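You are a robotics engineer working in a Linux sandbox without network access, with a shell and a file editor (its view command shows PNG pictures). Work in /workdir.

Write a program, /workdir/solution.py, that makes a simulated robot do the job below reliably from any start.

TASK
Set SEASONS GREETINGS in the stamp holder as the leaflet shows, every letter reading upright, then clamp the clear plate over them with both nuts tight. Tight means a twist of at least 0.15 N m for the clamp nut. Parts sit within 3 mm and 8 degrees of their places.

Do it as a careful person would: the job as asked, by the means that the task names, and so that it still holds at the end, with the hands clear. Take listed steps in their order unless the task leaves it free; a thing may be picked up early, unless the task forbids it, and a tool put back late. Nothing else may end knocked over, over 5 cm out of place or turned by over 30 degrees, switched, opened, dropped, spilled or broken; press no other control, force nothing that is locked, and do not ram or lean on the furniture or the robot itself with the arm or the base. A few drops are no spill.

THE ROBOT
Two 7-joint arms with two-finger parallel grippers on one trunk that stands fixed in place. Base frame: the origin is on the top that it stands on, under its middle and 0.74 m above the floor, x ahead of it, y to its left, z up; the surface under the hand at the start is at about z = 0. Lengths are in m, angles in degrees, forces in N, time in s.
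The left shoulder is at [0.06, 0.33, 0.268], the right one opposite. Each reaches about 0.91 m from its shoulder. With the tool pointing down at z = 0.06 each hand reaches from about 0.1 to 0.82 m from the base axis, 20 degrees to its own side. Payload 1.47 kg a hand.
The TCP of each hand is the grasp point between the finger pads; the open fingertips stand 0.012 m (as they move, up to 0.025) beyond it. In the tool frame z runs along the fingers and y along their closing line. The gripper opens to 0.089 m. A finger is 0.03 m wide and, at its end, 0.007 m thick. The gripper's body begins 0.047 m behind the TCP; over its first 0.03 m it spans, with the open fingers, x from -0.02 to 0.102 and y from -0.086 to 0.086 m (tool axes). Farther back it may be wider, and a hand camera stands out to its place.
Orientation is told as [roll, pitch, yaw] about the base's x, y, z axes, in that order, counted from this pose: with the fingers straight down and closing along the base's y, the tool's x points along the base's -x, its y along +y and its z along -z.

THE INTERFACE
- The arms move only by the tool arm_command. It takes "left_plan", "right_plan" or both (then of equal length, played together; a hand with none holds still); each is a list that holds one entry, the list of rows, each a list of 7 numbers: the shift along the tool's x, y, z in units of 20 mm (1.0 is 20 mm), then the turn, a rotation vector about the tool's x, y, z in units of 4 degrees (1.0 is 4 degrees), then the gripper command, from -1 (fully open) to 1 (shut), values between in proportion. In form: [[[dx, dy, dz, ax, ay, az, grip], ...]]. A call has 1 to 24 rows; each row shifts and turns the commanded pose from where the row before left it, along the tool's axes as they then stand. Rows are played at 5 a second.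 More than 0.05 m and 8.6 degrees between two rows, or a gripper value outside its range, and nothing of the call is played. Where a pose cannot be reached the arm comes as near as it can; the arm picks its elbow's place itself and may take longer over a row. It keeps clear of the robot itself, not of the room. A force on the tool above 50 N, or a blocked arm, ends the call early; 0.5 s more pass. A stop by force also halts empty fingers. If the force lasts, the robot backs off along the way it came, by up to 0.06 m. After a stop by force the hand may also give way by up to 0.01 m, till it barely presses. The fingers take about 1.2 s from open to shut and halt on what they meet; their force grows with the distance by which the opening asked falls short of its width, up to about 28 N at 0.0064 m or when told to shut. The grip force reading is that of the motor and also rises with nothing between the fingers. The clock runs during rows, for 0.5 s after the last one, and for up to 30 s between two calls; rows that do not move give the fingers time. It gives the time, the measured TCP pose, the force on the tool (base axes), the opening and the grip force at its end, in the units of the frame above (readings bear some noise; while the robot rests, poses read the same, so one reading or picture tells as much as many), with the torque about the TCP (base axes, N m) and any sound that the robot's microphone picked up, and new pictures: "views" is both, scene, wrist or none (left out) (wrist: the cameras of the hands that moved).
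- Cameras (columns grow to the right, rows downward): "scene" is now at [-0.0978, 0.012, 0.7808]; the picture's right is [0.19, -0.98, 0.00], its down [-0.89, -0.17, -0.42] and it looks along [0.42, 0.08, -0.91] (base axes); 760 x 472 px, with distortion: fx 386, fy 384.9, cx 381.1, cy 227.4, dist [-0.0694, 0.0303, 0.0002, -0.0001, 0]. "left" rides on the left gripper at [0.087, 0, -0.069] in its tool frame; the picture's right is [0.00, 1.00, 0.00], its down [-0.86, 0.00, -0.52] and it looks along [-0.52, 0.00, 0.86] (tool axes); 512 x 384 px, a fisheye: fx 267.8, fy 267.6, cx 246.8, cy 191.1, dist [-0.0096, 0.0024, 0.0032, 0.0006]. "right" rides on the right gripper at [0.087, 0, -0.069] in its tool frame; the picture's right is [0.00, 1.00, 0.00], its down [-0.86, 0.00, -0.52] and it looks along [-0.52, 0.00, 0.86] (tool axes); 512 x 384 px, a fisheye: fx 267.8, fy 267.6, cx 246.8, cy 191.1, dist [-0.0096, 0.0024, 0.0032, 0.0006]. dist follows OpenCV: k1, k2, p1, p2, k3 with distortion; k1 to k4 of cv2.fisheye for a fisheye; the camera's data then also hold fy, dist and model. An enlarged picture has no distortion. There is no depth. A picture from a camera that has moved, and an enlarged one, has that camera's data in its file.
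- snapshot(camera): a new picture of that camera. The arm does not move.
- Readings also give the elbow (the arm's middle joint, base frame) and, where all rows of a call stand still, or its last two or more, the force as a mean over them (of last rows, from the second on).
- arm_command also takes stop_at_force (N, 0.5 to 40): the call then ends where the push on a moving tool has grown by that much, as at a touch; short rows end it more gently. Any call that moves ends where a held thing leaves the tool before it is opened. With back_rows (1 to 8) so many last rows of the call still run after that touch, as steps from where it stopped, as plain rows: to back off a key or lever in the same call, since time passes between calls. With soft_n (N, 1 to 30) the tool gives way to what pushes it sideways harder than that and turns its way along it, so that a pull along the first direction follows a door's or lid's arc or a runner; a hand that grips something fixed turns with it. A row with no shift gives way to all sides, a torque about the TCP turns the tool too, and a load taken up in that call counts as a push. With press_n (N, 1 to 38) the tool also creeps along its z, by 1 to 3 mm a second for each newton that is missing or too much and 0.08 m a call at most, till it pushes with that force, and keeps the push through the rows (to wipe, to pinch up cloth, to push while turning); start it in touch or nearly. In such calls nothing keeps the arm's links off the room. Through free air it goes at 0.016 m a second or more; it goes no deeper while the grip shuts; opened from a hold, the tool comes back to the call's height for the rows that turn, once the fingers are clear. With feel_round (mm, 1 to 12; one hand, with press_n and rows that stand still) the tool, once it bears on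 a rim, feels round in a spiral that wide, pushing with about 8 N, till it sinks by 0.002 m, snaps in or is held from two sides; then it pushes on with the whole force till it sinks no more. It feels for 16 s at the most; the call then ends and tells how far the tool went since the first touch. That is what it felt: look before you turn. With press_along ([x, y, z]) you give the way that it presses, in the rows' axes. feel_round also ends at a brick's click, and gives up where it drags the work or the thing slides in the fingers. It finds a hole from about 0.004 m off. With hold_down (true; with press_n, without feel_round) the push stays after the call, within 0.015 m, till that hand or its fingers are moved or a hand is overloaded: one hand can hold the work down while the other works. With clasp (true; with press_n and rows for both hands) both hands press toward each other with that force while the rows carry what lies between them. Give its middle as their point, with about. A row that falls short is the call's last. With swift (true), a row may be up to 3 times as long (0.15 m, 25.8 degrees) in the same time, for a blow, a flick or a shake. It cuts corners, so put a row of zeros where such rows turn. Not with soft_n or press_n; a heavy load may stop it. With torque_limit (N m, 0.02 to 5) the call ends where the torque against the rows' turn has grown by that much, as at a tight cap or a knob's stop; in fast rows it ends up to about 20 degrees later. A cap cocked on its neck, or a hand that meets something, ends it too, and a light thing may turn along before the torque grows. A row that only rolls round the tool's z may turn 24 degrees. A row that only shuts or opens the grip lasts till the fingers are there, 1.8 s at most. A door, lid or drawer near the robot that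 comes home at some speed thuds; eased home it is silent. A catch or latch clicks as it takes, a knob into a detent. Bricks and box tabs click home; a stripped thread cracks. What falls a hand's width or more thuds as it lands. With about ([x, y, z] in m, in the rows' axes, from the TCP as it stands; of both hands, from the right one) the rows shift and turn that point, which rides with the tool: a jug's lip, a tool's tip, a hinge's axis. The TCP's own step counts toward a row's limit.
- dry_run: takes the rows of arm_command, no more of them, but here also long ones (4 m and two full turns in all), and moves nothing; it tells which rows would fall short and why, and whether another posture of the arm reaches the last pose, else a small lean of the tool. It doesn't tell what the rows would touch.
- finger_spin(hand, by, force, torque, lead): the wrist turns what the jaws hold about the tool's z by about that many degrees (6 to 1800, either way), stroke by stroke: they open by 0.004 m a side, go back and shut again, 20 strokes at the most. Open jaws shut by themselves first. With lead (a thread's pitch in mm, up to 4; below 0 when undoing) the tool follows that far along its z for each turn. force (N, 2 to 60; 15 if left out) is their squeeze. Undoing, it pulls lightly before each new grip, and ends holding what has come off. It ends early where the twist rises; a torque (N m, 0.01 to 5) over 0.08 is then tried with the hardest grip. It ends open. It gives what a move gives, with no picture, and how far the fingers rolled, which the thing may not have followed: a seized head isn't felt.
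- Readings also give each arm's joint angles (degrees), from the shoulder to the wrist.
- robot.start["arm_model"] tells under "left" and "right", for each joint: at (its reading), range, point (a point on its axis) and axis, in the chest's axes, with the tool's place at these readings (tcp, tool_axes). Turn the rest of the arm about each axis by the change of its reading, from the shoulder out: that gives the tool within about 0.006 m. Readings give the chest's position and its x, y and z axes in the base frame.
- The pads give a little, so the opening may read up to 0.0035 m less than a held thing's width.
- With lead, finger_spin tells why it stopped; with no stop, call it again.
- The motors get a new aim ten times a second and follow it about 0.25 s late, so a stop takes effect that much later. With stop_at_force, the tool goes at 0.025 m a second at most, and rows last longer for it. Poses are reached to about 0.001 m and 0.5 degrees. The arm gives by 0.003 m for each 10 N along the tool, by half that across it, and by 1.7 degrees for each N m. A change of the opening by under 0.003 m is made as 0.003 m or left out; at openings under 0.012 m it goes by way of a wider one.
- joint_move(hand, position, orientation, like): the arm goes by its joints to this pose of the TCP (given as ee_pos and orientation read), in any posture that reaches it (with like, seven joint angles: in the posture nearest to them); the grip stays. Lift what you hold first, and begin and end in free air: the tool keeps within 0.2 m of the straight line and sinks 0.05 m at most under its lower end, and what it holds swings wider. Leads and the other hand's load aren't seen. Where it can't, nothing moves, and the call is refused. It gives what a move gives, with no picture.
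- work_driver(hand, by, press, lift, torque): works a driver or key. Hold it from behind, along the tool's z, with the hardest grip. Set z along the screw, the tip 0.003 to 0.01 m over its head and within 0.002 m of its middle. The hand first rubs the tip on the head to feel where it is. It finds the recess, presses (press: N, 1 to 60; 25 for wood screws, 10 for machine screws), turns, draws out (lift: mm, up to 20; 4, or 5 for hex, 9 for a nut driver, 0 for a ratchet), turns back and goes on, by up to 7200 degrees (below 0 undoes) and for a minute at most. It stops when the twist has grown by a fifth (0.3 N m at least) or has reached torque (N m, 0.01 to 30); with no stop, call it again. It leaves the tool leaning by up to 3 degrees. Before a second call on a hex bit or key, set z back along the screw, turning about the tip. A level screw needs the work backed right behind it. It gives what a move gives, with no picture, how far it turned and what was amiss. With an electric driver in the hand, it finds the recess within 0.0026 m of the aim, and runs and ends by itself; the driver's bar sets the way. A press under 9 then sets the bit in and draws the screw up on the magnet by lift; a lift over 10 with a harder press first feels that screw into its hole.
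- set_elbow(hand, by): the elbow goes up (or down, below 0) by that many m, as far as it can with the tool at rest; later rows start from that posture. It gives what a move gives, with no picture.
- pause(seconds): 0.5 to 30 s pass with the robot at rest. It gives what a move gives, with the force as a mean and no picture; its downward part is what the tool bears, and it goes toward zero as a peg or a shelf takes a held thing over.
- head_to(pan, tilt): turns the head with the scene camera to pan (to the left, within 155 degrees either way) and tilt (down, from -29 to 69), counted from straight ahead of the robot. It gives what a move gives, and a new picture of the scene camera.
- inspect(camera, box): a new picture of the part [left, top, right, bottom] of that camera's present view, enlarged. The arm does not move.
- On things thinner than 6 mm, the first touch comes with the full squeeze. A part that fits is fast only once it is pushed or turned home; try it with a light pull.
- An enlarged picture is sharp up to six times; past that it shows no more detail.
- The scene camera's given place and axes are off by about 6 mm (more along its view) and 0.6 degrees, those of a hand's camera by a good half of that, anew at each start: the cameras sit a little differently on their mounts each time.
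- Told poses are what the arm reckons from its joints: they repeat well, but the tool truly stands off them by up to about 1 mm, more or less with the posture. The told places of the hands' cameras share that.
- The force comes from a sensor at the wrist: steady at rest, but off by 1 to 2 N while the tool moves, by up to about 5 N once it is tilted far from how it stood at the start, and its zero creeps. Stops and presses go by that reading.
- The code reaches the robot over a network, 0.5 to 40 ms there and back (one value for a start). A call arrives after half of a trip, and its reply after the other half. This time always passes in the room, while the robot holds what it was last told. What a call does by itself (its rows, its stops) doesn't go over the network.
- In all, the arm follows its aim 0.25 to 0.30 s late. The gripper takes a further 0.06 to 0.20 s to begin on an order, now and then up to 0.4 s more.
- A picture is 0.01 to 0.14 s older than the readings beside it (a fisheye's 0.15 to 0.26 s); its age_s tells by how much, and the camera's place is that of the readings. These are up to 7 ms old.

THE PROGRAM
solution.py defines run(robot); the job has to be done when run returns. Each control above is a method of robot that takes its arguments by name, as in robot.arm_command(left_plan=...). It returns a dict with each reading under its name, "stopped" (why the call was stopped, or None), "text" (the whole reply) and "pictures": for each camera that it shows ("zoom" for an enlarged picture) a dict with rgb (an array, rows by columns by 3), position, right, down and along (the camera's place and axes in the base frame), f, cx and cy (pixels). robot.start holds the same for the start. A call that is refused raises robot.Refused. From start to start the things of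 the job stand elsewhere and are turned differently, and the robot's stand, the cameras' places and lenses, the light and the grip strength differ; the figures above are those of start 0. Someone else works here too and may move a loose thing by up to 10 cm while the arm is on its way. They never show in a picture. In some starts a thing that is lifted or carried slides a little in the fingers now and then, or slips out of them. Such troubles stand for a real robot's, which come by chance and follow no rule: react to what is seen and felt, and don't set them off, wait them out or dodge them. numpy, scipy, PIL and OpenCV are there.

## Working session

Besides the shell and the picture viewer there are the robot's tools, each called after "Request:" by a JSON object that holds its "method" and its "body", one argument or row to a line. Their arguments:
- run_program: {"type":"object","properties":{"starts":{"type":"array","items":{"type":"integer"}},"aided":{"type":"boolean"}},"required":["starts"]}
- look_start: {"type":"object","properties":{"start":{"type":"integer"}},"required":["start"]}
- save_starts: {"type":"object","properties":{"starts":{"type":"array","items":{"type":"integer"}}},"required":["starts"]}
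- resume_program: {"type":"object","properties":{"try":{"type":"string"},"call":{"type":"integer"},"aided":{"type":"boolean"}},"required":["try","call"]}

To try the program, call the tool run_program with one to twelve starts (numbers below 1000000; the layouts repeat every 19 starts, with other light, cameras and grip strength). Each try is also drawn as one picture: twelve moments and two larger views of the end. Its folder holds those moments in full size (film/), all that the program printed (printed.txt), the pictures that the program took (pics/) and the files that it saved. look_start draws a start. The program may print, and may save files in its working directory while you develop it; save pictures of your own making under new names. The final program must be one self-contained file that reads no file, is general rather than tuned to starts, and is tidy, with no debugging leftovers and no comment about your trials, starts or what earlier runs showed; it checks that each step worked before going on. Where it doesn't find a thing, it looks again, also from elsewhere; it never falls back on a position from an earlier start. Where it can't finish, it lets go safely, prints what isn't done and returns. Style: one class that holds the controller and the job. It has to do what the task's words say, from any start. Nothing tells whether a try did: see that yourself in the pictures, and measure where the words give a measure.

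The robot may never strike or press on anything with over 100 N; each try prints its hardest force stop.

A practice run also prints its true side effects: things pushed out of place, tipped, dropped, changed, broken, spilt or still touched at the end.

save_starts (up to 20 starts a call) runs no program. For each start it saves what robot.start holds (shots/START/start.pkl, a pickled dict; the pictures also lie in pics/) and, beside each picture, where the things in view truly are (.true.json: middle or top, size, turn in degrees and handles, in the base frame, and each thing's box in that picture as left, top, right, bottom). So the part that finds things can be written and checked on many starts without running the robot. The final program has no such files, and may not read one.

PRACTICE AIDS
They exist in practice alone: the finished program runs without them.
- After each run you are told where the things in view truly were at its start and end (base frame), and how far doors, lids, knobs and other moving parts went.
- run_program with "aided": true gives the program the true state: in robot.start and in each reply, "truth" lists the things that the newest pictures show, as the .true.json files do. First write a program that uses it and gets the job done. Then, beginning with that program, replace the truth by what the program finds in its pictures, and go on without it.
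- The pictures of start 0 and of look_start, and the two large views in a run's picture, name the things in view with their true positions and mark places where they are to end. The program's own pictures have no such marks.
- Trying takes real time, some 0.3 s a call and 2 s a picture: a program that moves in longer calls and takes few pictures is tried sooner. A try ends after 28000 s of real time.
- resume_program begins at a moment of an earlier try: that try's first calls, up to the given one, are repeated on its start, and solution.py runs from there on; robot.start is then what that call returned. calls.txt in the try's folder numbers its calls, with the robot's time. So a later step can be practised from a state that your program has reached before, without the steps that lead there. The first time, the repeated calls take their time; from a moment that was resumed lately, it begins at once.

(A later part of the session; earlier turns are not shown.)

```bash
cd /workdir && cat src/a_head.py src/b_geometry.py src/c_things.py
```

```text
"""Set SEASONS GREETINGS in the stamp holder and clamp the clear plate over the letters.

The head camera finds the holder and the loose parts.  Every part is then measured from close by
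with a hand camera: before it is gripped, while it is held, and after it is let go.  A part that
can't go to its place as it lies is first set down upright on a free spot.

Lengths are in mm and angles in degrees.  A pose is a 4 x 4 matrix in the robot's base frame.
"""

import contextlib
import itertools
import math
from types import SimpleNamespace

import cv2
import numpy as np
from numpy.lib.stride_tricks import sliding_window_view
from scipy.optimize import least_squares
from scipy.spatial.transform import Rotation


# ------------------------------------------------------------------------------------ geometry

NO_SOLIDS = np.zeros((0, 4, 4))


def frame(position=(0, 0, 0), turn=(0, 0, 0)):
    """A pose from a position and a rotation vector."""
    pose = np.eye(4)
    pose[:3, :3] = cv2.Rodrigues(np.radians(np.asarray(turn, float)))[0]
    pose[:3, 3] = position
    return pose


def from_axes(position, axes):
    """A pose from a position in m and its three axes, as the robot tells them."""
    pose = frame(np.multiply(position, 1000))
    pose[:3, :3] = Rotation.from_matrix(np.transpose(axes)).as_matrix()
    return pose


def inverse(pose):
    return np.linalg.inv(pose)


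def moved(pose, points):
    return np.asarray(points, float) @ pose[:3, :3].T + pose[:3, 3]


def placed(pose, position):
    """The pose's axes at another position."""
    result = pose.copy()
    result[..., :3, 3] = position
    return result


def raised(pose, height):
    return frame((0, 0, height)) @ pose


def unit(vectors):
    return vectors / (np.linalg.norm(vectors, axis=-1, keepdims=True) + 1e-12)


def rotation_vector(pose):
    return np.degrees(Rotation.from_matrix(pose[..., :3, :3]).as_rotvec())


def distance(first, second):
    return np.linalg.norm(first[..., :3, 3] - second[..., :3, 3], axis=-1)


def angle(first, second):
    """The angle between the axes of two poses."""
    cosine = (np.sum(first[..., :3, :3] * second[..., :3, :3], axis=(-2, -1)) - 1) / 2
    return np.degrees(np.arccos(np.clip(cosine, -1, 1)))


def tilt(pose):
    """The angle of a pose's z from straight up."""
    return np.degrees(np.arccos(np.clip(pose[..., 2, 2], -1, 1)))


def heading(pose):
    return math.degrees(math.atan2(pose[1, 0] - pose[0, 1], pose[0, 0] + pose[1, 1]))


def levelled(pose):
    return frame(pose[:3, 3], (0, 0, heading(pose)))


def squared(pose, most):
    """The pose turned by less than that so that one of its axes stands plumb, or None."""
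    axis = pose[:3, np.argmax(np.abs(pose[2, :3]))]
    turn = np.degrees(np.cross(axis * np.sign(axis[2]), (0, 0, 1)))
    return placed(frame(turn=turn) @ pose, pose[:3, 3]) if np.linalg.norm(turn) < most else None


def between(first, second, share):
    """The pose that lies this share of the straight way from first to second."""
    turned = first @ frame(turn=share * rotation_vector(inverse(first) @ second))
    return placed(turned, (1 - share) * first[:3, 3] + share * second[:3, 3])


def leanings(step, most):
    """Turns that lean z evenly to all sides, by up to that much."""
    turns = []
    for lean in np.arange(0, most + 1, step):
        count = max(1, round(360 * math.sin(math.radians(lean)) / step))
        turns += [frame(turn=(0, 0, way * 360 / count)) @ frame(turn=(lean, 0, 0))
                  for way in range(count)]
    return turns


def boxes(*ranges):
    """Solids from their x, y and z ranges, each as the map that takes the cube from -1 to 1 to it."""
    low, high = np.asarray(ranges, float).reshape(-1, 3, 2).transpose(2, 0, 1)
    return np.array([frame((a + b) / 2) @ np.diag([*np.abs(b - a) / 2, 1])
                     for a, b in zip(low, high)])


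def octagon(x, y, radius, low, top):
    """Four boxes that together stand for an upright cylinder."""
    slab = boxes((-radius, radius, -0.414 * radius, 0.414 * radius, low, top))[0]
    return np.array([frame((x, y, 0), (0, 0, way)) @ slab for way in (0, 45, 90, 135)])


def grown(solids, margin):
    result = solids.copy()
    result[..., :3, :3] *= 1 + margin / np.linalg.norm(solids[..., :3, :3], axis=-2, keepdims=True)
    return result


def gaps(first, second):
    """How far pairs of boxes are apart along their best separating axis; below 0 they overlap."""
    edges = np.concatenate([first[:, :3, :3], second[:, :3, :3]], axis=2)
    ways = unit(edges.transpose(0, 2, 1))
    crossed = np.cross(ways[:, :3, None], ways[:, None, 3:]).reshape(-1, 9, 3)
    axes = np.concatenate([ways, unit(crossed + 1e-6 * ways[:, :1])], axis=1)
    apart = np.abs(axes @ (first - second)[:, :3, 3:])[..., 0]
    return (apart - np.abs(axes @ edges).sum(axis=2)).max(axis=1)


def clearance(groups, fixed, most):
    """For each group of boxes, its least gap to the fixed boxes, counted up to a limit."""
    halves = np.linalg.norm(fixed[:, :3, :3], axis=1)
    radii = np.linalg.norm(groups[..., :3, :3], axis=(-2, -1))
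    result = np.full(len(groups), float(most))
    for solid, half in zip(fixed, halves):
        outside = np.abs((groups[..., :3, 3] - solid[:3, 3]) @ (solid[:3, :3] / half)) - half
        group, member = np.nonzero(np.linalg.norm(np.maximum(outside, 0), axis=2) - radii < most)
        if len(group):
            near = groups[group, member]
            np.minimum.at(result, group, gaps(near, np.broadcast_to(solid, near.shape)))
    return result


def hidden(points, eye, solids):
    """Which of the points does one of the boxes hide from the eye?"""
    if not len(solids):
        return np.zeros(len(points), bool)
    to_cube = inverse(solids)
    start = to_cube[:, :3, :3] @ points.T + to_cube[:, :3, 3:]
    ray = to_cube[:, :3, :3] @ (eye - points).T + 1e-12
    near, far = (-1 - start) / ray, (1 - start) / ray
    enters, leaves = np.minimum(near, far).max(axis=1), np.maximum(near, far).min(axis=1)
    return ((enters < leaves) & (leaves > 0) & (enters < 1)).any(axis=0)


# -------------------------------------------------------------------------------------- shapes
# A shape is a table of edge samples and the boxes that may hide them.  Each row holds a point, the
# edge's direction, the normals of the two faces that meet there, the radius that it is rounded
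# by, and 1 if it shows only as an outline.

def edge_rows(start, end, spacing, first=(0, 0, 1), second=(0, 0, 1), radius=0.0, smooth=0):
    start, end = np.asarray(start, float), np.asarray(end, float)
    count = max(1, round(np.linalg.norm(end - start) / spacing))
    shares = (np.arange(count)[:, None] + 1.0) / (count + 1)
    rest = [*unit(end - start), *first, *second, radius, smooth]
    return np.hstack([start + shares * (end - start), np.tile(rest, (count, 1))])


def loop_edges(corners, height, spacing):
    """A closed line that is drawn on a level face."""
    corners = [(x, y, height) for x, y in corners]
    return np.vstack([edge_rows(a, b, spacing) for a, b in zip(corners, corners[1:] + corners[:1])])


def square_edges(x, y, half_x, half_y, height, spacing):
    corners = [(x + i * half_x, y + j * half_y) for i, j in ((-1, -1), (1, -1), (1, 1), (-1, 1))]
    return loop_edges(corners, height, spacing)


def box_edges(solid, spacing, radius=0.0, smooth=0):
    inner = np.diag(solid)[:3] - radius
    axes, rows = np.eye(3), []
    for along, i, j in itertools.product(range(3), (-1, 1), (-1, 1)):
        first, second = i * axes[(along + 1) % 3], j * axes[(along + 2) % 3]
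        centre, reach = solid[:3, 3] + (first + second) * inner, axes[along] * inner
        rows.append(edge_rows(centre - reach, centre + reach, spacing, first, second, radius, smooth))
    return np.vstack(rows)


def ring_edges(centre, radius, count, facing=1, rim=False):
    """A circle on a face that looks up (1) or down (-1); a rim also borders a cylinder's side."""
    rows = []
    for turn in np.arange(count) * 2 * np.pi / count:
        out = np.array([math.cos(turn), math.sin(turn), 0])
        rows.append([*(centre + radius * out), -out[1], out[0], 0, 0, 0, facing,
                     *(out if rim else (0, 0, facing)), 0, 0])
    return np.array(rows)


def side_edges(foot, radius, height, spacing, count=36):
    """The outline of an upright cylinder."""
    step, rows = np.pi / count, []
    for turn in np.arange(count) * 2 * step:
        first, out, second = (np.array([math.cos(t), math.sin(t), 0])
                              for t in (turn - step, turn, turn + step))
        start = np.asarray(foot) + radius * out
        rows.append(edge_rows(start, start + (0, 0, height), spacing, first, second, smooth=1))
    return np.vstack(rows)


def seen_edges(shape, pose, eye):
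    """The points and directions, in the shape's frame, of the edges that show from an eye."""
    edges, solids = shape
    eye = (eye - pose[:3, 3]) @ pose[:3, :3]
    sight = unit(eye - edges[:, :3])
    first, second = (np.sum(edges[:, k:k + 3] * sight, axis=1) > 0 for k in (6, 9))
    shown = (first != second) | (first & (edges[:, 13] == 0))
    edges, sight, outline = edges[shown], sight[shown], (first != second)[shown]
    corner = unit(edges[:, 6:9] + edges[:, 9:12])
    across = unit(np.cross(edges[:, 3:6], sight))
    across *= np.sign(np.sum(across * corner, axis=1))[:, None]
    points = edges[:, :3] + edges[:, 12:13] * np.where(outline[:, None], across, corner)
    shown = ~hidden(points, eye, solids)
    return points[shown], edges[shown, 3:6]


# ---------------------------------------------------------------------------------- the things

# The letters' outlines in tenths of a mm, to the right and up from the middle of a peg's face.
OUTLINES = {
    "A": "-13,51 -49,-51 -29,-51 -19,-25 19,-25 29,-51 49,-51 13,51; 0,35 14,-9 -14,-9",
    "E": "-40,51 -40,-51 43,-51 43,-35 -19,-35 -19,-8 36,-8 36,8 -19,8 -19,35 40,35 40,51",
    "G": "20,51 -7,53 -22,48 -39,36 -49,10 -49,-9 -38,-36 -20,-50 -3,-53 21,-52 51,-35 51,2 7,2 "
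         "7,-13 32,-13 32,-29 9,-37 -7,-36 -25,-19 -28,-5 -27,13 -14,32 11,36 30,21 49,27 37,44",
    "I": "-11,51 -11,-51 11,-51 11,51",
    "N": "-43,51 -43,-51 -24,-51 -24,27 18,-51 43,-51 43,51 24,51 24,-27 -18,51",
    "O": "0,53 -22,49 -41,35 -51,10 -51,-10 -41,-35 -22,-49 0,-53 22,-49 41,-35 51,-10 51,10 41,35 "
         "22,49; -9,36 9,36 25,23 30,0 25,-23 9,-36 -9,-36 -25,-23 -30,0 -25,23",
    "R": "-44,51 -44,-51 -23,-51 -23,-12 3,-12 27,-51 50,-51 23,-8 35,-2 44,12 44,29 33,46 17,51; "
         "-23,35 8,35 22,28 23,14 10,4 -23,4",
    "S": "-24,49 -40,34 -41,20 -33,4 -23,-1 18,-12 23,-20 22,-30 13,-36 -7,-37 -18,-33 -26,-23 "
         "-45,-26 -33,-46 -13,-53 12,-53 33,-46 43,-29 43,-15 39,-6 24,5 -15,16 -20,21 -20,29 "
         "-11,37 4,38 16,33 21,24 40,27 34,43 15,52 -7,53",
    "T": "-43,51 -43,35 -11,35 -11,-51 11,-51 11,35 43,35 43,51",
}
GLYPHS = {letter: [np.array([pair.split(",") for pair in loop.split()], float)[:, ::-1] * (0.1012, -0.1012)
                   for loop in text.split(";")] for letter, text in OUTLINES.items()}

# The jig's frame lies on the table under the holder's middle, with x away from the robot.
MAT_TOP, RACK_TOP, HOLDER_TOP = 10.0, 27.0, 32.0
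PEG_SEAT, PLATE_SEAT, NUT_SEAT = 40.0, 53.0, 61.0
SOCKETS = [(letter, x, 10 * (len(word) - 1) - 20 * index)
           for word, x in (("SEASONS", 21), ("GREETINGS", -21)) for index, letter in enumerate(word)]
ROW_ENDS = np.array([[(x, side * (y + beyond), HOLDER_TOP) for x, y in ((21, 60), (-21, 80)) for side in (1, -1)]
                     for beyond in (0, 20)])
STUDS, STUD_TOP = (110, -110), 62.0
PITCH = 1.0
FULL_TWIST, TEST_TWIST = 0.26, 0.2      # N m: what a nut is tightened with, and what it then has to withstand
PLATE_REST = (-110, 0, 22)
RACK_HOLES = [(x, side * y) for x in (-45, 10, 65) for y in (177, 225, 273) for side in (1, -1)][:-2]
RACK_SPOTS = [(x, side * y, RACK_TOP) for x in (-17.5, 37.5) for y in (201, 249) for side in (1, -1)]
MAT_SPOTS = [(x, y, MAT_TOP) for x in range(-135, 100, 10) for y in range(-295, 296, 10)]
FLOORS = boxes(
    (-700, 400, -700, 900, -50, 0),                                         # table
    (-160, 120, -320, 320, 0, MAT_TOP),                                     # mat
    (-42, 42, -129, 129, 0, HOLDER_TOP),                                    # holder
    *[(-58, 78, side * 161, side * 288, 0, RACK_TOP) for side in (1, -1)])  # racks
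RAILS = boxes(*[(-136, -84, side * 75, side * 83, 0, 17) for side in (1, -1)])
JIG_SOLIDS = np.vstack([FLOORS, RAILS, boxes(*[(-3, 3, y - 3, y + 3, 0, STUD_TOP) for y in STUDS])])
ROOM_SOLIDS = boxes(
    (350, 400, -700, 900, 0, 1200),                                         # back wall
    (-700, 400, -640, -590, 0, 1200),                                       # right wall
    (30, 350, 500, 900, 0, 120))                                            # tub
HOLDER_SHAPE = (np.vstack([square_edges(x, y, 5.75, 5.75, HOLDER_TOP - 0.9, 4) for _, x, y in SOCKETS]
                          + [square_edges(0, 0, 37, 124, HOLDER_TOP, 6)]), ())

# The leaflet's frame lies in the middle of its lower edge, with z out of the page and x up it.
LEAFLET_LEAN = frame(turn=(0, -58, 0))
LEAFLET_SOLIDS = boxes((-30, 300, -215, 215, -170, 0))
LEAFLET_SHAPE = (square_edges(150, 0, 150, 214, 0, 8), ())

# A peg's frame lies in the middle of its head, with z out of the letter and x up the letter.
# A nut's frame lies in the middle of its knurl, with z away from its collar.
# The plate's frame lies in the middle of its upper face.
PEG_SOLIDS = boxes((-8.04, 8.04, -8.04, 8.04, -7.8, 8.04), (-5.5, 5.5, -5.5, 5.5, -25, -7),
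                   (-4.7, 4.7, -4.7, 4.7, -27, -24))
PEG_SHAPE = (np.vstack([box_edges(solid, 2, radius) for solid, radius in zip(PEG_SOLIDS, (0.6, 0.3, 0.1))]),
             grown(PEG_SOLIDS, -0.35))
LETTER_SHAPES = {letter: (np.vstack([PEG_SHAPE[0]] + [loop_edges(loop, 8.04, 1.5) for loop in loops]),
                          PEG_SHAPE[1]) for letter, loops in GLYPHS.items()}
NUT_SOLIDS = boxes((-12.4, 12.4, -5, 5, -5, 5), (-5, 5, -12.4, 12.4, -5, 5), (-9.5, 9.5, -9.5, 9.5, -5, 5),
                   (-6.5, 6.5, -6.5, 6.5, -8, -5))
NUT_SHAPE = (np.vstack([ring_edges((0, 0, 5), 11.8, 36, 1, True), ring_edges((0, 0, 5), 3.3, 14),
                        ring_edges((0, 0, -5), 11.8, 36, -1, True), ring_edges((0, 0, -8), 3.3, 14, -1),
                        ring_edges((0, 0, -8), 8, 24, -1, True), side_edges((0, 0, -4), 12.3, 8, 2)]),
             octagon(0, 0, 10.5, -4.6, 4.6))
PLATE_SOLIDS = boxes((-8.85, 8.85, -54.9, 54.9, 0.2, 21.6), (-31, 31, -124, 124, -5, 0))
HANDLE_SHAPE = (box_edges(PLATE_SOLIDS[0], 3, 2.5, smooth=1), grown(PLATE_SOLIDS[:1], -1.2))
PLATE_SHAPE = (np.vstack([HANDLE_SHAPE[0], square_edges(0, 0, 30.7, 124.2, -0.5, 8)]
                         + [ring_edges((0, y, -0.5), 3.8, 24) for y in STUDS]), HANDLE_SHAPE[1])


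# ------------------------------------------------------------------------------------ the grip

HANDS = ("left", "right")
FINGERTIP, FINGER_HALF, WIDEST = 24.5, 15.0, 89.0
TOOL_DOWN = frame(turn=(0, 180, 0))
HAND_CAMERA = frame((87, 0, -69), (0, -31.2, 0)) @ frame(turn=(0, 0, 90))
PARKED = {"left": frame((300, 380, 440), (0, 0, 180)) @ TOOL_DOWN,
          "right": frame((300, -350, 440), (0, 0, 180)) @ TOOL_DOWN}
STILL = (0, 0, 0, 0, 0, 0)
PLAY = 10           # how much wider than a part the fingers open
STANDOFF = 45       # how far the hand stays back to look at a part
TRUNK_SOLIDS = np.vstack([
    boxes((-58, 58, -58, 58, 0, 65), (-95, 78, -32, 32, 70, 115), (-95, 20, -40, 40, 0, 800)),    # mast
    *[octagon(60, y, radius, 0, top) for y in (330, -330) for radius, top in ((66, 14), (52, 215))]])  # columns
SHOULDER_SOLIDS = boxes(*[(-60, 120, side * 185, side * 395, 215, 380) for side in (1, -1)])


def gripper_solids(width, play=0):
    """The fingers as they open by the play, their links, the body and the camera, in the tool's frame."""
    inner = (width + play) / 2
    fingers = [(-half, half, side * width / 2, side * (inner + thickness), back, front) for side in (1, -1)
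               for half, thickness, back, front in ((15.5, 7, -16, FINGERTIP), (12, 13, -30, 17))]
    return boxes(*fingers, (-15, 15, -inner - 56, inner + 56, -75, -20), (-26, 26, -58, 58, -80, -44),
                 (-43, 43, -58, 58, -190, -75), (-62, -30, -30, 30, -126, -78),
                 (30, 114, -20, 20, -190, -62))


def grip_table(faces, leans, shifts, depths, avoided=NO_SOLIDS):
    """Ways to hold a part: the tool's pose on it, its width, and how well the pads cover it.

    Each face pair is told by a pose between them with y across, its distance, and its half sizes.
    The fingers keep out of the avoided boxes.
    """
    rows = []
    ticks = np.array([(x, 0, z) for x in np.linspace(-0.9, 0.9, 7) for z in np.linspace(-0.9, 0.9, 7)])
    spots = np.array(list(itertools.product(shifts, depths)), float)
    offsets = np.array([frame((shift, 0, depth - FINGERTIP)) for shift, depth in spots])
    for family, ((middle, width, half), lean) in enumerate(itertools.product(faces, leans)):
        turn = frame(turn=(0, lean, 0)) @ TOOL_DOWN
        face, tools = moved(inverse(turn), ticks * half), middle @ turn @ offsets
        rooms = clearance(tools[:, None] @ gripper_solids(width), avoided, 1)
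        for (shift, depth), tool, room in zip(spots, tools, rooms):
            covered = np.mean((np.abs(face[:, 0] - shift) < FINGER_HALF - 1) & (face[:, 2] < depth - 0.5))
            if covered > 0.3 and room > 0:
                rows.append((tool, width, covered - 0.01 * abs(shift) - 0.015 * max(depth - 4, 0), family))
    return SimpleNamespace(**dict(zip(("poses", "widths", "holds", "families"), map(np.array, zip(*rows)))))


ALL_ROUND = np.arange(-180, 180, 7.5)
HEAD_FACES = [(frame(turn=(0, 0, way)), 16.0, (8, 0, 8)) for way in (0, 90, 180, 270)]
STEM_FACES = [(frame((0, 0, -20), (0, 0, way)), 11.0, (5.5, 0, 7)) for way in (0, 90, 180, 270)]
END_FACES = [(frame((0, 0, -9.5), (way, 0, 0)), 35.0, (5, 0, 5)) for way in (90, -90)]
PEG_SPOTS = (-12, -9, -6, 0, 6, 9, 12), (0.5, 2, 4, 6, 9)
NUT_FACES = [(frame(turn=(0, 0, way)), 24.5, (5, 0, 5)) for way in range(0, 360, 15)]
FLAT_FACES = [(frame((0, 0, -1.5), (way, 0, 0)), 13.0, (7, 0, 7)) for way in (90, -90)]
NUT_SPOTS = (-12.5, -11, -8, -4, 0, 4, 8, 11, 12.5), (1, 2, 3.5, 5.5)
HANDLE_FACES = [(frame(turn=(0, 0, way)) @ frame((0, 0, 11)), 18.0, (14, 0, 10)) for way in (90, 270)]
OVER_PLATE = raised(PLATE_SOLIDS[1:], 2.7)

# What is known of each kind of part:
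#   foot        the height of its frame when it stands upright
#   lying       poses from which it comes to lie on its side
#   turns       the turns about its z that leave its body the same
#   entry       how far it sinks into its place
#   caught      how high over its seat it is when its place surely holds it
#   leeway      the shift and turn within which it counts as being in its place
#   push        the force in N that it is lowered with
#   marks       points that a close picture of it has to show
#   inside      points that have its own colour from any side
#   seats       where the jig may hold it
#   lookout     where, counted from over its place, it is best seen in the fingers
#   grips       all ways to hold it; fine_grips are those that are good for setting it in its place
KINDS = {
    "peg": SimpleNamespace(
        solids=PEG_SOLIDS, shape=PEG_SHAPE, foot=27.0, turns=range(0, 360, 90),
        lying=[frame((9, 0, 8), (0, 90, 0))],
        entry=HOLDER_TOP + 27 - PEG_SEAT, caught=14.0, leeway=(2.5, 8), push=7,
        marks=[(0, 0, -9)], lookout=(0, 0, 0),
        inside=np.array(list(itertools.product((-3, 3), (-3, 3), (-4, -9, -14, -18, -22)))),
        seats=[(x, y, PEG_SEAT) for _, x, y in SOCKETS] + [(x, y, 41) for x, y in RACK_HOLES],
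        grips=grip_table(HEAD_FACES + STEM_FACES + END_FACES, ALL_ROUND, *PEG_SPOTS,
                         boxes((-7.7, 7.7, -7.7, 7.7, -9.5, 7.7))),
        fine_grips=grip_table(HEAD_FACES, (-15, -7.5, 0, 7.5, 15), *PEG_SPOTS)),
    "nut": SimpleNamespace(
        solids=NUT_SOLIDS, shape=NUT_SHAPE, foot=8.0, turns=range(0, 360, 15),
        lying=[frame((5, 0, 12.4), (0, 90, 0)), frame((5, 0, 13.3), (0, 105, 0))],
        entry=STUD_TOP + 8 - NUT_SEAT, caught=7.6, leeway=(10, 20), push=3,
        marks=[(0, 0, 0)], lookout=(0, 0, 0),
        inside=ring_edges((0, 0, 0), 9, 20)[:, :3],
        seats=[(0, y, NUT_SEAT) for y in STUDS],
        grips=grip_table(NUT_FACES + FLAT_FACES, ALL_ROUND, *NUT_SPOTS),
        fine_grips=grip_table(NUT_FACES, (0,), (0,), (3, 5.5))),
    "plate": SimpleNamespace(
        solids=PLATE_SOLIDS, shape=PLATE_SHAPE,
        entry=STUD_TOP + 5 - PLATE_SEAT, caught=9.0, leeway=(3.5, 8), push=7,
        marks=[(0, 90, 0), (0, -90, 0)], lookout=(-70, 0, 0),
        inside=np.array(list(itertools.product((-4, 4), range(-48, 49, 6), (12,)))),
        grips=grip_table(HANDLE_FACES, np.arange(-45, 46, 7.5), (0,), (-3, 0, 3, 6.5), OVER_PLATE),
        fine_grips=grip_table([(pose @ frame((-15, 0, 0)), *rest) for pose, *rest in HANDLE_FACES],
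                              (0, 7.5, 15), (0,), (3, 6.5), OVER_PLATE)),
}


def new_part(kind, pose, letter=None):
    return SimpleNamespace(kind=kind, pose=pose, letter=letter, fixed=False)


def shape_of(part):
    return LETTER_SHAPES.get(part.letter, KINDS[part.kind].shape)


def middle_of(part):
    return moved(part.pose, KINDS[part.kind].marks).mean(axis=0)


def solids_of(part):
    return part.pose @ KINDS[part.kind].solids


def opaque_solids(kind):
    return PLATE_SOLIDS[:1] if kind == "plate" else KINDS[kind].solids[:3]


def corners_of(solids):
    cube = np.array([(*corner, 1) for corner in itertools.product((-1, 1), repeat=3)])
    return (cube @ solids.transpose(0, 2, 1))[..., :3]


# Where the parts belong in the jig's frame, in the leaflet's order.
LETTER_PLACES = [new_part("peg", frame((x, y, PEG_SEAT)), letter) for letter, x, y in SOCKETS]
PLATE_PLACE = new_part("plate", frame((0, 0, PLATE_SEAT)))
NUT_PLACES = [new_part("nut", frame((0, y, NUT_SEAT))) for y in STUDS]
PLACES = [*LETTER_PLACES, PLATE_PLACE, *NUT_PLACES]


def right_turns(place):
    """The turns about z that leave a part looking the same."""
    if place.kind == "nut":
        return range(0, 360, 15)
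    return (0, 180) if place.letter in (None, "I", "N", "O") else (0,)


def floor_under(jig, points):
    """The height of the table, mat, holder or rack under each point."""
    local = moved(inverse(jig), points)[..., None, :2]
    inside = np.all(np.abs(local - FLOORS[:, :2, 3]) < FLOORS[:, (0, 1), (0, 1)], axis=-1)
    return np.max(inside * (FLOORS[:, 2, 2] + FLOORS[:, 2, 3]), axis=-1)
```

```bash
cd /workdir && cat src/e_arm.py src/f_robot.py
```

```text
# ---------------------------------------------------------------------------------- kinematics

def arm_geometry(model, reading):
    """An arm's joints and tool in the base frame, at the joint readings that its model is told for."""
    chest = from_axes(reading["chest position"], reading["chest axes"])
    tool = from_axes(model["tcp"], model["tool_axes"])
    return SimpleNamespace(points=moved(chest, np.multiply(model["point"], 1000)),
                           axes=unit(np.array(model["axis"]) @ chest[:3, :3].T), tool=chest @ tool,
                           at=np.array(model["at"]), limits=np.array(model["range"]).T)


def forward(arm, angles):
    """For each row of joint angles: the tool's pose, and a point on and the axis of every joint."""
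    motion = np.tile(np.eye(4), (len(angles), 1, 1))
    points, axes = [], []
    for point, axis, turns in zip(arm.points, arm.axes, np.radians(angles - arm.at).T):
        points.append(motion[:, :3, :3] @ point + motion[:, :3, 3])
        axes.append(motion[:, :3, :3] @ axis)
        step = np.tile(np.eye(4), (len(angles), 1, 1))
        step[:, :3, :3] = Rotation.from_rotvec(turns[:, None] * axis).as_matrix()
        step[:, :3, 3] = point - step[:, :3, :3] @ point
        motion = motion @ step
    return motion @ arm.tool, np.stack(points, axis=1), np.stack(axes, axis=1)


def solve(arm, poses):
    """Joint angles with the elbow straight up for each pose, and how far they are from the limits."""
    out = poses[:, :3, 3] - 250 * poses[:, :3, 2] - arm.points[0]
    bearing = np.degrees(np.arctan2(out[:, 1], out[:, 0]))
    yaw = np.degrees(np.arctan2(-poses[:, 0, 1], poses[:, 1, 1]))
    sense = np.sign(arm.axes[0, 2])
    angles = np.tile([0.0, -10, 0, 125, 0, 60, 0], (len(poses), 1))
    angles[:, 0], angles[:, 6] = sense * bearing, sense * (bearing - yaw) - 180
    free = [0, 1, 3, 4, 5, 6]
    for _ in range(30):
        tools, points, axes = forward(arm, angles)
        turn = np.radians(rotation_vector(poses @ inverse(tools)))
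        error = np.hstack([(poses - tools)[:, :3, 3] / 300, turn])
        miss = np.linalg.norm(error, axis=1)
        if miss.max() < 1e-3:
            break
        sway = np.concatenate([np.cross(axes, tools[:, None, :3, 3] - points) / 300, axes], axis=2)[:, free]
        step = np.degrees(np.linalg.solve(sway @ sway.transpose(0, 2, 1) + 1e-3 * np.eye(6),
                                          sway @ error[..., None])[..., 0])
        angles[:, free] += step * 20 / np.maximum(np.abs(step).max(axis=1, keepdims=True), 20)
    angles[:, 6] = (angles[:, 6] + 180) % 360 - 180
    slack = np.minimum(angles - arm.limits[0], arm.limits[1] - angles).min(axis=1)
    slack = np.minimum.reduce([slack, angles[:, 3] - 35, angles[:, 5] - 12, 110 - np.abs(angles[:, 4])])
    return angles, np.where(miss < 5e-3, slack, -100)


def arm_solids(arm, angles, carried):
    """For each row of joint angles: boxes round the elbow, forearm and wrist, and those the tool carries."""
    tools, points, axes = forward(arm, angles)
    elbow, wrist, outward = points[:, 3], points[:, 5], axes[:, 3] * np.sign(arm.points[0, 1])
    forearm = axes[:, 4] * np.sum((elbow - wrist) * axes[:, 4], axis=1, keepdims=True)
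    middles = np.stack([points[:, 2], elbow - 30 * outward, elbow + 70 * outward,
                        wrist + 0.67 * forearm, wrist + 0.33 * forearm, wrist, points[:, 6]], axis=1)
    cubes = np.array([np.diag([half, half, half, 1.0]) for half in (55, 55, 70, 62, 58, 55, 48)])
    return np.concatenate([placed(np.tile(cubes, (len(angles), 1, 1, 1)), middles),
                           tools[:, None] @ carried], axis=1)


def arm_room(arm, angles, carried, obstacles, most):
    """For each row of joint angles: how much room the arm's links have, and how much its tool."""
    solids = arm_solids(arm, angles, carried)
    return np.array([clearance(solids[:, :-len(carried)], obstacles, most),
                     clearance(solids[:, -len(carried):], np.vstack([obstacles, SHOULDER_SOLIDS]), most)])


def path_is_free(arm, stops, carried, obstacles, margin):
    """Does the arm keep that distance, or what it has at either end, while its joints turn from stop to stop?"""
    path = np.vstack([np.linspace(start, end, 2 + int(np.abs(end - start).max() / 1.5))
                      for start, end in zip(stops, stops[1:])])
    return all(room.min() >= min(room[0], room[-1]) - 2 for room in arm_room(arm, path, carried, obstacles, margin))


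def routes(start, end, haven):
    """Lists of poses that lead from start to end, the shortest first."""
    yield [end]
    for height in (30, 70, 150):
        yield [raised(between(start, end, 0.5), height), end]
        yield [raised(start, height), raised(end, height), end]
    for height, shift in itertools.product((0, 60), ((0, 0), (-60, 0), (60, 0), (0, 70), (0, -70))):
        aside = frame((*shift, height))
        yield [aside @ start, aside @ end, end]
        yield [aside @ start, haven, aside @ end, end]
    yield [haven, end]


def grip_merit(tools, widths, obstacles):
    """How good these tool poses are to grip or let go at: upright and with room to spare is best."""
    room = np.full(len(tools), -1.0)
    for width in np.unique(widths):
        chosen = (widths == width) & (tilt(tools) > 110)
        room[chosen] = clearance(tools[chosen, None] @ gripper_solids(width, PLAY), obstacles, 4)
    lean = 180 - tilt(tools)
    return np.where(room > 1.2, 0.12 * room - 0.03 * np.sqrt(lean) - 0.012 * np.maximum(lean - 45, 0), -np.inf)


def skewed(part, turn):
    """A part's grips, turned about the plumb line through its middle: the pads then meet its edges."""
    kind = KINDS[part.kind]
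    middle = frame(np.mean(kind.marks, axis=0))
    poses = middle @ frame(turn=turn * part.pose[2, :3]) @ inverse(middle) @ kind.grips.poses
    return changed(kind.grips, poses=poses, widths=kind.grips.widths + abs(turn) / 8)


def promising_pairs(table, merit, goals, floors, count=9000):
    """Pairs of a grip and a goal that would do on a bare mat: the best of each family of grips in turn."""
    on_mat = np.array([raised(goal, MAT_TOP - floor) for goal, floor in zip(goals, floors)])
    _, firsts, attitudes = np.unique(on_mat[:, 2].round(2) + 0.0, axis=0, return_index=True, return_inverse=True)
    grips, tried = map(np.ravel, np.meshgrid(np.flatnonzero(np.isfinite(merit)), np.arange(len(firsts))))
    merit = merit[grips] + grip_merit(on_mat[firsts[tried]] @ table.poses[grips], table.widths[grips],
                                      boxes((-999, 999, -999, 999, -50, MAT_TOP)))
    families = table.families[grips]
    order = np.lexsort((-merit, families))
    order = order[np.isfinite(merit[order])]
    rank = np.arange(len(order)) - np.searchsorted(families[order], families[order])
    order = order[np.lexsort((-merit[order], rank))][:count * len(firsts) // len(goals)]
    pairs, chosen = np.nonzero(tried[order, None] == attitudes.ravel())
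    return grips[order[pairs]], goals[chosen]


def other_hand(hand):
    return HANDS[1 - HANDS.index(hand)]


# ------------------------------------------------------------------------------------- the job

ATTEMPTS = 20


class Mishap(Exception):
    """A step did not work out."""


class NoWay(Mishap):
    """A hand can't get to a pose."""


class StampJob:
    """Drives the robot and does the job."""

    def __init__(self, robot):
        self.robot = robot
        self.reading = dict(robot.start)
        self.lenses = robot.start["pictures"]
        self.arms = {hand: arm_geometry(robot.start["arm_model"][hand], robot.start) for hand in HANDS}
        self.aims = {hand: self.tool(hand) for hand in HANDS}
        self.openings = {hand: self.width(hand) for hand in HANDS}
        self.mounts = dict.fromkeys(self.lenses, np.eye(4))
        self.jig = self.leaflet = None
        self.parts = []
        self.held = None
        self.prepared = self.clamped = self.stalled = False
        self.failed_grips = []
        self.doubted_points = []
        self.lying_spots = []

    # ---- readings

    def call(self, control, **arguments):
        try:
            reply = getattr(self.robot, control)(**arguments)
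        except self.robot.Refused as refusal:
            raise Mishap(f"{control} was refused: {refusal}") from None
        self.reading.update(reply)
        return reply

    def tool(self, hand):
        pose = frame(np.multiply(self.reading[hand + "_ee_pos"], 1000))
        pose[:3, :3] = Rotation.from_euler("xyz", self.reading[hand + "_orientation"], degrees=True).as_matrix()
        return pose @ TOOL_DOWN

    def joints(self, hand):
        return np.array(self.reading[hand + "_joint angles"])

    def width(self, hand):
        return 1000 * self.reading[hand + "_gripper_width"]

    # ---- what is in the way

    def furniture(self):
        if self.leaflet is None:
            return np.vstack([TRUNK_SOLIDS, FLOORS[:1]])
        return np.vstack([TRUNK_SOLIDS, self.jig @ JIG_SOLIDS, self.jig @ ROOM_SOLIDS,
                          self.leaflet @ LEAFLET_SOLIDS])

    def obstacles(self, apart_from=None):
        return np.vstack([self.furniture()] + [solids_of(part) for part in self.parts if part is not apart_from])

    def carried(self, hand):
        """The gripper and what it holds, in the tool's frame."""
        solids = gripper_solids(self.width(hand))
        if self.held is not None and self.held.hand == hand:
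            solids = np.vstack([solids, inverse(self.held.grip) @ KINDS[self.held.part.kind].solids])
        return solids

    # ---- moves

    def play(self, hand, rows, **options):
        """Play rows of shifts and turns; tells whether they ran to their end."""
        grip = float(np.clip(1 - 2 * self.openings[hand] / WIDEST, -1, 1))
        rows = [[*(np.asarray(row, float) / (20, 20, 20, 4, 4, 4)).tolist(), grip] for row in rows]
        return all(not self.call("arm_command", **{hand + "_plan": [rows[start:start + 24]]}, **options)["stopped"]
                   for start in range(0, len(rows), 24))

    def glide(self, hand, target, step=15, **options):
        """Go straight to a pose and come to rest; tells whether the hand got there."""
        way = inverse(placed(self.tool(hand), self.aims[hand][:3, 3])) @ target
        count = max(1, math.ceil(np.linalg.norm(way[:3, 3]) / step), math.ceil(angle(way, np.eye(4)) / 5))
        turn = rotation_vector(way) / count
        rows = [np.r_[way[:3, 3] @ frame(turn=done * turn)[:3, :3] / count, turn] for done in range(count)]
        free = self.play(hand, rows + [STILL], **options)
        self.aims[hand] = target if free and distance(self.tool(hand), target) < 1.5 else self.tool(hand)
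        return free and distance(self.tool(hand), target) < 4 and angle(self.tool(hand), target) < 4

    def rise(self, hand, height):
        """Go straight up, as far as the trunk leaves room."""
        tool, steps = self.tool(hand), np.arange(0, height + 1, 5)
        room = clearance(np.array([raised(tool, step) @ self.carried(hand) for step in steps]),
                         np.vstack([TRUNK_SOLIDS, SHOULDER_SOLIDS]), 15)
        self.glide(hand, raised(tool, steps[np.logical_and.accumulate(room > room[0] - 2)][-1]))

    def spin(self, hand, by, **options):
        """Turn the nut between the fingers down its stud; gives how far they rolled till the twist rose."""
        reply = self.call("finger_spin", hand=hand, by=float(by), force=15, lead=PITCH, **options)
        self.aims[hand], self.openings[hand] = self.tool(hand), self.width(hand)
        if reply["stopped"] and not any(word in reply["stopped"] for word in ("twist", "too hard")):
            raise Mishap(f"a nut could not be turned: {reply['stopped']}")
        return reply["fingers rolled"]

    def set_fingers(self, hand, opening):
        self.openings[hand] = opening
        self.play(hand, [STILL])

    def swing(self, hand, pose, like):
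        """Go to a pose by the joints; tells whether the robot took the order."""
        orientation = Rotation.from_matrix((pose @ TOOL_DOWN)[:3, :3]).as_euler("xyz", degrees=True)
        try:
            stopped = self.call("joint_move", hand=hand, position=(pose[:3, 3] / 1000).tolist(),
                                orientation=orientation.tolist(), like=like.tolist())["stopped"]
        except Mishap:
            return False
        self.aims[hand] = self.tool(hand) if stopped else pose
        if stopped:
            raise Mishap(f"the {hand} hand was stopped on its way")
        return True

    def travel(self, hand, target):
        """Go to a pose on the first of several routes that is free."""
        arm, other = self.arms[hand], other_hand(hand)
        obstacles = np.vstack([self.obstacles(self.held and self.held.part),
                               arm_solids(self.arms[other], self.joints(other)[None], self.carried(other))[0]])
        refusals = 0
        for margin, route in itertools.product((32, 14, 8), routes(self.tool(hand), target, PARKED[hand])):
            angles, slack = solve(arm, np.array(route))
            stops = [self.joints(hand), *angles]
            if slack.min() > 0 and path_is_free(arm, stops, self.carried(hand), obstacles, margin):
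                if all(self.swing(hand, pose, like) for pose, like in zip(route, angles)):
                    return
                refusals += 1
                if refusals == 5:
                    break
        raise NoWay(f"the {hand} hand has no free way")

    def park(self, hand):
        if distance(self.tool(hand), PARKED[hand]) > 10 or angle(self.tool(hand), PARKED[hand]) > 10:
            self.travel(hand, PARKED[hand])

    def reach(self, hand, target, descent=0):
        """Park the other hand and bring this one to rest at a pose, at last straight down by the descent."""
        self.park(other_hand(hand))
        if distance(self.tool(hand), target) > 10 or angle(self.tool(hand), target) > 10:
            self.travel(hand, raised(target, descent))
        if not self.glide(hand, target):
            raise Mishap(f"the {hand} hand was stopped on its way")

    # ---- pictures

    def look(self, camera, points, half, apart_from=None):
        """An enlarged view that shows this much to each side of a point, or of several."""
        lens = self.lenses[camera]
        pose = (self.tool(camera) @ HAND_CAMERA if camera in HANDS else camera_pose(lens)) @ self.mounts[camera]
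        sides = np.array([(1, 0, 0), (-1, 0, 0), (0, 1, 0), (0, -1, 0)]) * (1, 1 if camera in HANDS else 0.62, 0)
        local = (moved(inverse(pose), points).reshape(-1, 1, 3) + half * sides).reshape(-1, 3)
        off_axis = np.hypot(local[:, 0], local[:, 1]) + 1e-9
        spread = np.arctan2(off_axis, local[:, 2]) / off_axis if camera in HANDS else 1 / local[:, 2]
        pixels = local[:, :2] * spread[:, None] * lens["f"] + (lens["cx"], lens["cy"])
        size = np.array(lens["rgb"].shape[1::-1])
        box = np.r_[np.clip(pixels.min(axis=0), 0, size - 30), np.clip(pixels.max(axis=0), 30, size)]
        picture = self.call("inspect", camera=camera, box=np.round(box).astype(int).tolist())["pictures"]["zoom"]
        blockers = [NO_SOLIDS]
        if camera in HANDS:
            blockers += [self.tool(camera) @ grown(gripper_solids(self.width(camera))[:4], 0.3)]
        if self.prepared:
            blockers += [grown(self.jig @ FLOORS[1:], -3), grown(self.leaflet @ LEAFLET_SOLIDS, -3)]
            blockers += [solids_of(part) for part in self.parts if part.kind == "peg" and part is not apart_from]
        return SimpleNamespace(image=picture["rgb"].astype(np.float32), pose=pose, jig=self.jig,
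                               f=picture["f"], centre=np.array([picture["cx"], picture["cy"]]),
                               blockers=np.vstack(blockers))
```

```bash
cd /workdir && cat src/g_survey.py src/h_plan.py
```

```text
    # ---- getting to know the table

    def prepare(self):
        """Find the holder and the leaflet, and use the holder to calibrate the cameras."""
        for hand in HANDS:
            self.park(hand)
        for pan, down in ((0, 62), (15, 55), (-15, 55), (0, 69)):
            self.lenses = {**self.lenses, **self.call("head_to", pan=pan, tilt=down)["pictures"]}
            wide = self.look("scene", np.array([370, 0, 0]), 400)
            seen = find_holder(wide, brown_bars(wide, HOLDER_TOP, 248))
            if seen is not None:
                break
        else:
            raise Mishap("the holder is not in sight")
        self.jig = levelled(placed(seen, along_sight(wide, seen[:3, 3], 0)))
        self.note_leaflet(wide)
        self.mounts = dict.fromkeys(self.lenses, np.eye(4))
        self.jig = self.calibrate_hand("left")
        second = self.calibrate_hand("right")
        if distance(self.jig, second) > 3:
            raise Mishap("the hands' cameras do not agree on where the holder is")
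        self.jig = between(self.jig, second, 0.5)
        self.park_both()
        view = self.look("scene", moved(self.jig, (0, 0, HOLDER_TOP)), 190)
        seen = find_holder(view, [self.jig])
        if seen is None:
            raise Mishap("the head camera has lost the holder")
        mount, _ = calibrate([view], HOLDER_SHAPE, [seen], self.jig, (5, 5, 8, 0.6, 0.6, 0.6), (0.01,) * 6)
        self.mounts["scene"] = self.mounts["scene"] @ mount
        self.note_leaflet(self.look("scene", np.array([370, 0, 0]), 400))
        self.prepared = True

    def park_both(self):
        for hand in sorted(HANDS, key=lambda hand: self.tool(hand)[2, 3]):
            self.park(hand)

    def note_leaflet(self, view):
        self.leaflet = find_leaflet(view, self.jig)
        if self.leaflet is None:
            raise Mishap("the leaflet is not in sight")

    def calibrate_hand(self, hand):
        """Find how a hand's camera sits on it; gives the jig's pose as that hand sees it."""
        self.set_fingers(hand, 16 + PLAY)
        views, seen = [], []
        for yaw, shift in itertools.product((90, -90), (-70, 20)):
            self.reach(hand, self.jig @ frame((0, 0, 170), (0, 0, yaw)) @ TOOL_DOWN @ frame((shift, 0, 0)))
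            views.append(self.look(hand, moved(self.jig, (0, 0, HOLDER_TOP)), 125))
            seen.append(find_holder(views[-1], [self.jig]))
        if any(pose is None for pose in seen):
            raise Mishap(f"the {hand} camera does not show the holder")
        mount, jig = calibrate(views, HOLDER_SHAPE, seen, self.jig, (5, 5, 5, 0.6, 0.6, 0.6),
                               (20, 20, 0.01, 0.01, 0.01, 3))
        self.mounts[hand] = self.mounts[hand] @ mount
        return jig

    def missing(self, kind):
        return sum(place.kind == kind for place in PLACES) - sum(part.kind == kind for part in self.parts)

    def occupant(self, place):
        """The part that sits in a place the right way, or None; a nut may be anywhere on its stud."""
        goal = self.jig @ place.pose
        turns = (0, 180) if place.letter == "S" else right_turns(place)
        shift, turn = KINDS[place.kind].leeway
        for part in self.parts:
            if ((part.kind, part.letter) == (place.kind, place.letter) and distance(part.pose, goal) < shift
                    and min(angle(part.pose, pose) for pose in turned_about(goal, turns)) < turn):
                return part
        return None

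    def note(self, view, part):
        """Add a part that a view shows, unless it is known already."""
        if part.kind != "plate":
            part.pose = rested(view, part, 60)
        rivals = [other for other in self.parts if other.kind == part.kind]
        if self.missing(part.kind) and all(distance(part.pose, other.pose) > 11 for other in rivals):
            self.parts.append(part)

    def doubt(self, pose):
        return 0.1 * sum(np.linalg.norm(pose[:2, 3] - point[:2]) < 20 for point in self.doubted_points)

    def note_parts(self, views):
        """Add the parts that these views show clearly; gives the likely ones that they show less well."""
        found = [(support - self.doubt(part.pose), view, part) for view in views
                 for finder in (find_standing_pegs, find_nuts, find_plates) for support, part in finder(view)]
        for support, view, part in sorted(found, key=lambda entry: -entry[0]):
            if support > 0.5:
                self.note(view, part)
        tried, corners = [], None
        while self.missing("peg") and len(tried) < 14:
            if corners is None:
                known = [part.pose @ opaque_solids(part.kind) for part in self.parts]
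                known = grown(np.vstack(known + [self.jig @ RAILS]), 1)
                corners = sorted(((strength, index, point, rest) for index, rest in
                                  enumerate(without(view, known) for view in views)
                                  for strength, point in wooden_corners(rest)), key=lambda entry: entry[0])
            if not corners:
                break
            _, index, point, rest = corners.pop()
            if not any(index == other and np.linalg.norm(point - spot) < 8 for other, spot in tried):
                tried.append((index, point))
                pose, support = find_fallen_peg(rest, point)
                found.append((support - self.doubt(pose), rest, new_part("peg", pose)))
                if found[-1][0] > 0.72:
                    self.note(*found[-1][1:])
                    corners = None
        return found

    def batches_of_views(self):
        """Views of the mat, of the table round it and, if the job has stalled, into the head's blind spots."""
        rows, columns = (130, 315, 500), (-320, 0, 320)
        for xs, ys in ((rows, columns), ((0, 680), columns), (rows, (-570, 600))):
            yield [self.look("scene", np.array([x, y, MAT_TOP]), 190) for x in xs for y in ys]
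        for hand, side in zip(HANDS, (1, -1)) if self.stalled else ():
            views = []
            for x, y, yaw in ((230, 60, 180), (290, 230, 180), (300, 380, 180), (420, 270, 0), (420, 90, 0)):
                tool = frame((x, side * y, 210), (0, 0, yaw + side * 20)) @ TOOL_DOWN
                try:
                    self.reach(hand, tool)
                except Mishap:
                    continue
                views.append(self.look(hand, moved(tool, (-60, 0, 190)), 130))
            yield views

    def survey(self):
        """Find the loose parts, looking farther afield while some are missing."""
        self.parts = [part for part in self.parts if part.fixed]
        self.park_both()
        found = []
        for views in self.batches_of_views():
            found += self.note_parts(views)
            if not any(map(self.missing, KINDS)):
                break
        if all(map(self.occupant, LETTER_PLACES)):
            # The head camera can't tell the plate from the holder under it: a hand has to look there.
            on_holder = raised(self.jig @ PLATE_PLACE.pose, 5)
            found.append((0.45 - self.doubt(on_holder), None, new_part("plate", on_holder)))
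        for support, view, part in sorted(found, key=lambda entry: -entry[0]):
            if support > 0.6 or (self.stalled and support + self.doubt(part.pose) > 0.35):
                self.note(view, part)
        self.stalled = True

    # ---- planning

    def free_spots(self, part, shunned):
        """Some roomy spots on the mat and the racks, well apart from one another and from the shunned boxes."""
        obstacles = self.obstacles(part)
        tops = corners_of(obstacles)[..., 2].max(axis=1)
        chosen = []
        for points, count in ((MAT_SPOTS, 8), (RACK_SPOTS, 4)):
            spots = np.array([self.jig @ frame(point) for point in points])
            standing = (spots @ boxes((-8, 8, -8, 8, 0, 35)))[:, None]
            room = clearance(standing, obstacles[tops > spots[0, 2, 3] + 1], 32)
            nearest = np.min([np.linalg.norm(spots[:, :2, 3] - arm.points[0, :2], axis=1)
                              for arm in self.arms.values()], axis=0)
            merit = room - 0.01 * distance(spots, part.pose) - 0.3 * np.maximum(280 - nearest, 0)
            merit[(room < 14) | (clearance(standing, shunned, 60) < 60)] = -np.inf
            for _ in range(count):
                if np.isfinite(merit.max()):
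                    chosen.append(spots[np.argmax(merit)])
                    merit[distance(spots, chosen[-1]) < 65] = -np.inf
        return chosen

    def plan(self, part, goals, table):
        """The best hand, grip and goal to take a part to one of some poses, or None."""
        if not goals:
            return None
        obstacles, goals = self.obstacles(part), np.array(goals)
        picks = part.pose @ table.poses
        merit = table.holds + grip_merit(picks, table.widths, obstacles)
        merit += 0.2 * np.any([angle(picks, self.tool(hand)) < 12 for hand in HANDS], axis=0)
        grips, goals = promising_pairs(table, merit, goals, floor_under(self.jig, goals[:, :3, 3]))
        puts = goals @ table.poses[grips]
        merit = merit[grips] + grip_merit(puts, table.widths[grips], obstacles)
        best, found = -np.inf, None
        order = np.argsort(-merit)[:np.isfinite(merit).sum()]
        for start in range(0, len(order), 250):
            batch = order[start:start + 250]
            for hand in HANDS:
                total = merit[batch] + self.arm_merit(hand, picks[grips[batch]], puts[batch], obstacles)
                if total.max() > best:
                    best, index = total.max(), batch[np.argmax(total)]
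                    found = SimpleNamespace(part=part, hand=hand, grip=table.poses[grips[index]],
                                            width=table.widths[grips[index]], goal=goals[index], place=None)
            if found is not None:
                break
        return found

    def arm_merit(self, hand, picks, puts, obstacles):
        """How well an arm gets to these pairs of tool poses."""
        arm, other = self.arms[hand], self.arms[other_hand(hand)]
        parked = arm_solids(other, solve(other, PARKED[other_hand(hand)][None])[0], gripper_solids(40))[0]
        back = frame((0, 0, -STANDOFF))
        angles, slack = solve(arm, np.vstack([picks @ back, picks, raised(puts, 60), puts]))
        room = arm_room(arm, angles, gripper_solids(0)[-3:], np.vstack([obstacles, parked]), 5).min(axis=0)
        slack, room = slack.reshape(4, -1).min(axis=0), room.reshape(4, -1).min(axis=0)
        stops = [np.tile(self.joints(hand), (len(picks), 1)), *angles.reshape(4, -1, 7)]
        turns = np.abs(np.diff(stops, axis=0)).max(axis=2)
        ends = np.array([picks, puts])
        stretch = np.maximum(np.linalg.norm(ends[..., :2, 3] - arm.points[0, :2], axis=-1) - 500, 0).sum(axis=0)
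        failures = sum(((distance(ends, pose) < 25) & (angle(ends, pose) < 20)).any(axis=0)
                       for name, pose in self.failed_grips if name == hand)
        merit = 0.005 * np.minimum(slack, 25) - 0.0005 * turns.sum(axis=0) - 0.002 * stretch - 0.3 * failures
        possible = (slack > 5) & (room > 3) & (turns[1] < 40) & (turns[3] < 40) & (failures < 2)
        return np.where(possible, merit, -np.inf)

    def plan_aside(self, part, shunned=NO_SOLIDS):
        """A plan that sets a part down on a free spot, upright if it can be done.

        Else a nut is let go at a slant from which it settles flat, or the part is laid on its side.
        """
        kind = KINDS[part.kind]
        if part.kind == "plate":
            rails = self.jig @ frame(PLATE_REST)
            free = clearance(raised(rails, 3) @ kind.solids[None], self.obstacles(part), 2)[0] > 1
            return self.plan(part, turned_about(rails, (0, 180)) if free else [], kind.grips)
        spots = [pose for spot in self.free_spots(part, shunned) for pose in turned_about(spot, range(0, 360, 30))]
        if not spots:
            return None
        plan = self.plan(part, [raised(spot, kind.foot) for spot in spots], kind.grips)
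        if plan is None and part.kind == "nut":
            slanting = [pose for spot in spots[:48]
                        for pose in turned_about(spot @ frame((0, 0, 11), (0, 30, 0)), kind.turns)]
            plan = self.plan(part, slanting, kind.grips)
        for skew, lying in itertools.product((0, 12, -12, 20, -20), kind.lying):
            plan = plan or self.plan(part, self.lying_goals(part, spots, lying), skewed(part, skew))
        return plan

    def lying_goals(self, part, spots, lying):
        """New ways to lay a part on its side, where a slanting hand has most room to take it and stand it up."""
        kind, obstacles = KINDS[part.kind], self.obstacles(part)
        spots = [spot for spot in spots if all(distance(spot, used) > 30 for used in self.lying_spots)] or spots
        slanting = [frame(tip, (0, lean, 0)) @ frame((0, 0, FINGERTIP), (0, 0, turn)) @ TOOL_DOWN
                    for turn in (0, 180) for tip, lean in (((9, 0, 16), 40), ((-2, 0, 14), 53))]
        tools = np.array([spot @ tool for spot in spots for tool in slanting])
        merit = grip_merit(tools, np.full(len(tools), kind.fine_grips.widths[0]), obstacles)
        merit += np.max([self.arm_merit(hand, tools, tools, obstacles) for hand in HANDS], axis=0)
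        merit = np.maximum(merit, -3).reshape(-1, 2, 2).sum(axis=2).max(axis=1)
        best = np.argsort(-merit)[:min(np.sum(merit > merit.max() - 1), 40)]
        return [pose for index in best for pose in turned_about(spots[index] @ lying, kind.turns)]

    def fitting(self, place):
        """The loose parts that fit a place or may fit it, the easiest first."""
        parts = [part for part in self.parts
                 if not part.fixed and part.kind == place.kind and part.letter in (place.letter, None)]
        return sorted(parts, key=lambda part: (part.letter is None, tilt(part.pose) > 8,
                                               min(distance(part.pose, self.tool(hand)) for hand in HANDS)))

    def plan_for(self, place):
        """The next move that brings a fitting part nearer to a place."""
        goals = turned_about(self.jig @ place.pose, right_turns(place))
        loose, fitting = [part for part in self.parts if not part.fixed], self.fitting(place)
        needed = goals[0] @ KINDS[place.kind].solids
        for part in loose:
            if part.kind != "plate" and clearance(solids_of(part)[None], needed, 2)[0] < 2:
                return self.plan_aside(part, needed)
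        for part in fitting:
            plan = self.plan(part, goals, KINDS[part.kind].fine_grips)
            if plan is not None:
                plan.place = place
            if plan := plan or self.plan_aside(part):
                return plan
        for part in fitting:
            needed = solids_of(part)
            if part.kind == "plate":
                needed = np.vstack([needed, self.jig @ frame(PLATE_REST) @ PLATE_SOLIDS])
            rooms = clearance(np.array([solids_of(other)[:2] for other in loose]), needed, 45)
            for room, other in sorted(zip(rooms, loose), key=lambda entry: entry[0]):
                if other is not part and room < 45 and (plan := self.plan_aside(other, needed)):
                    return plan
        return None
```

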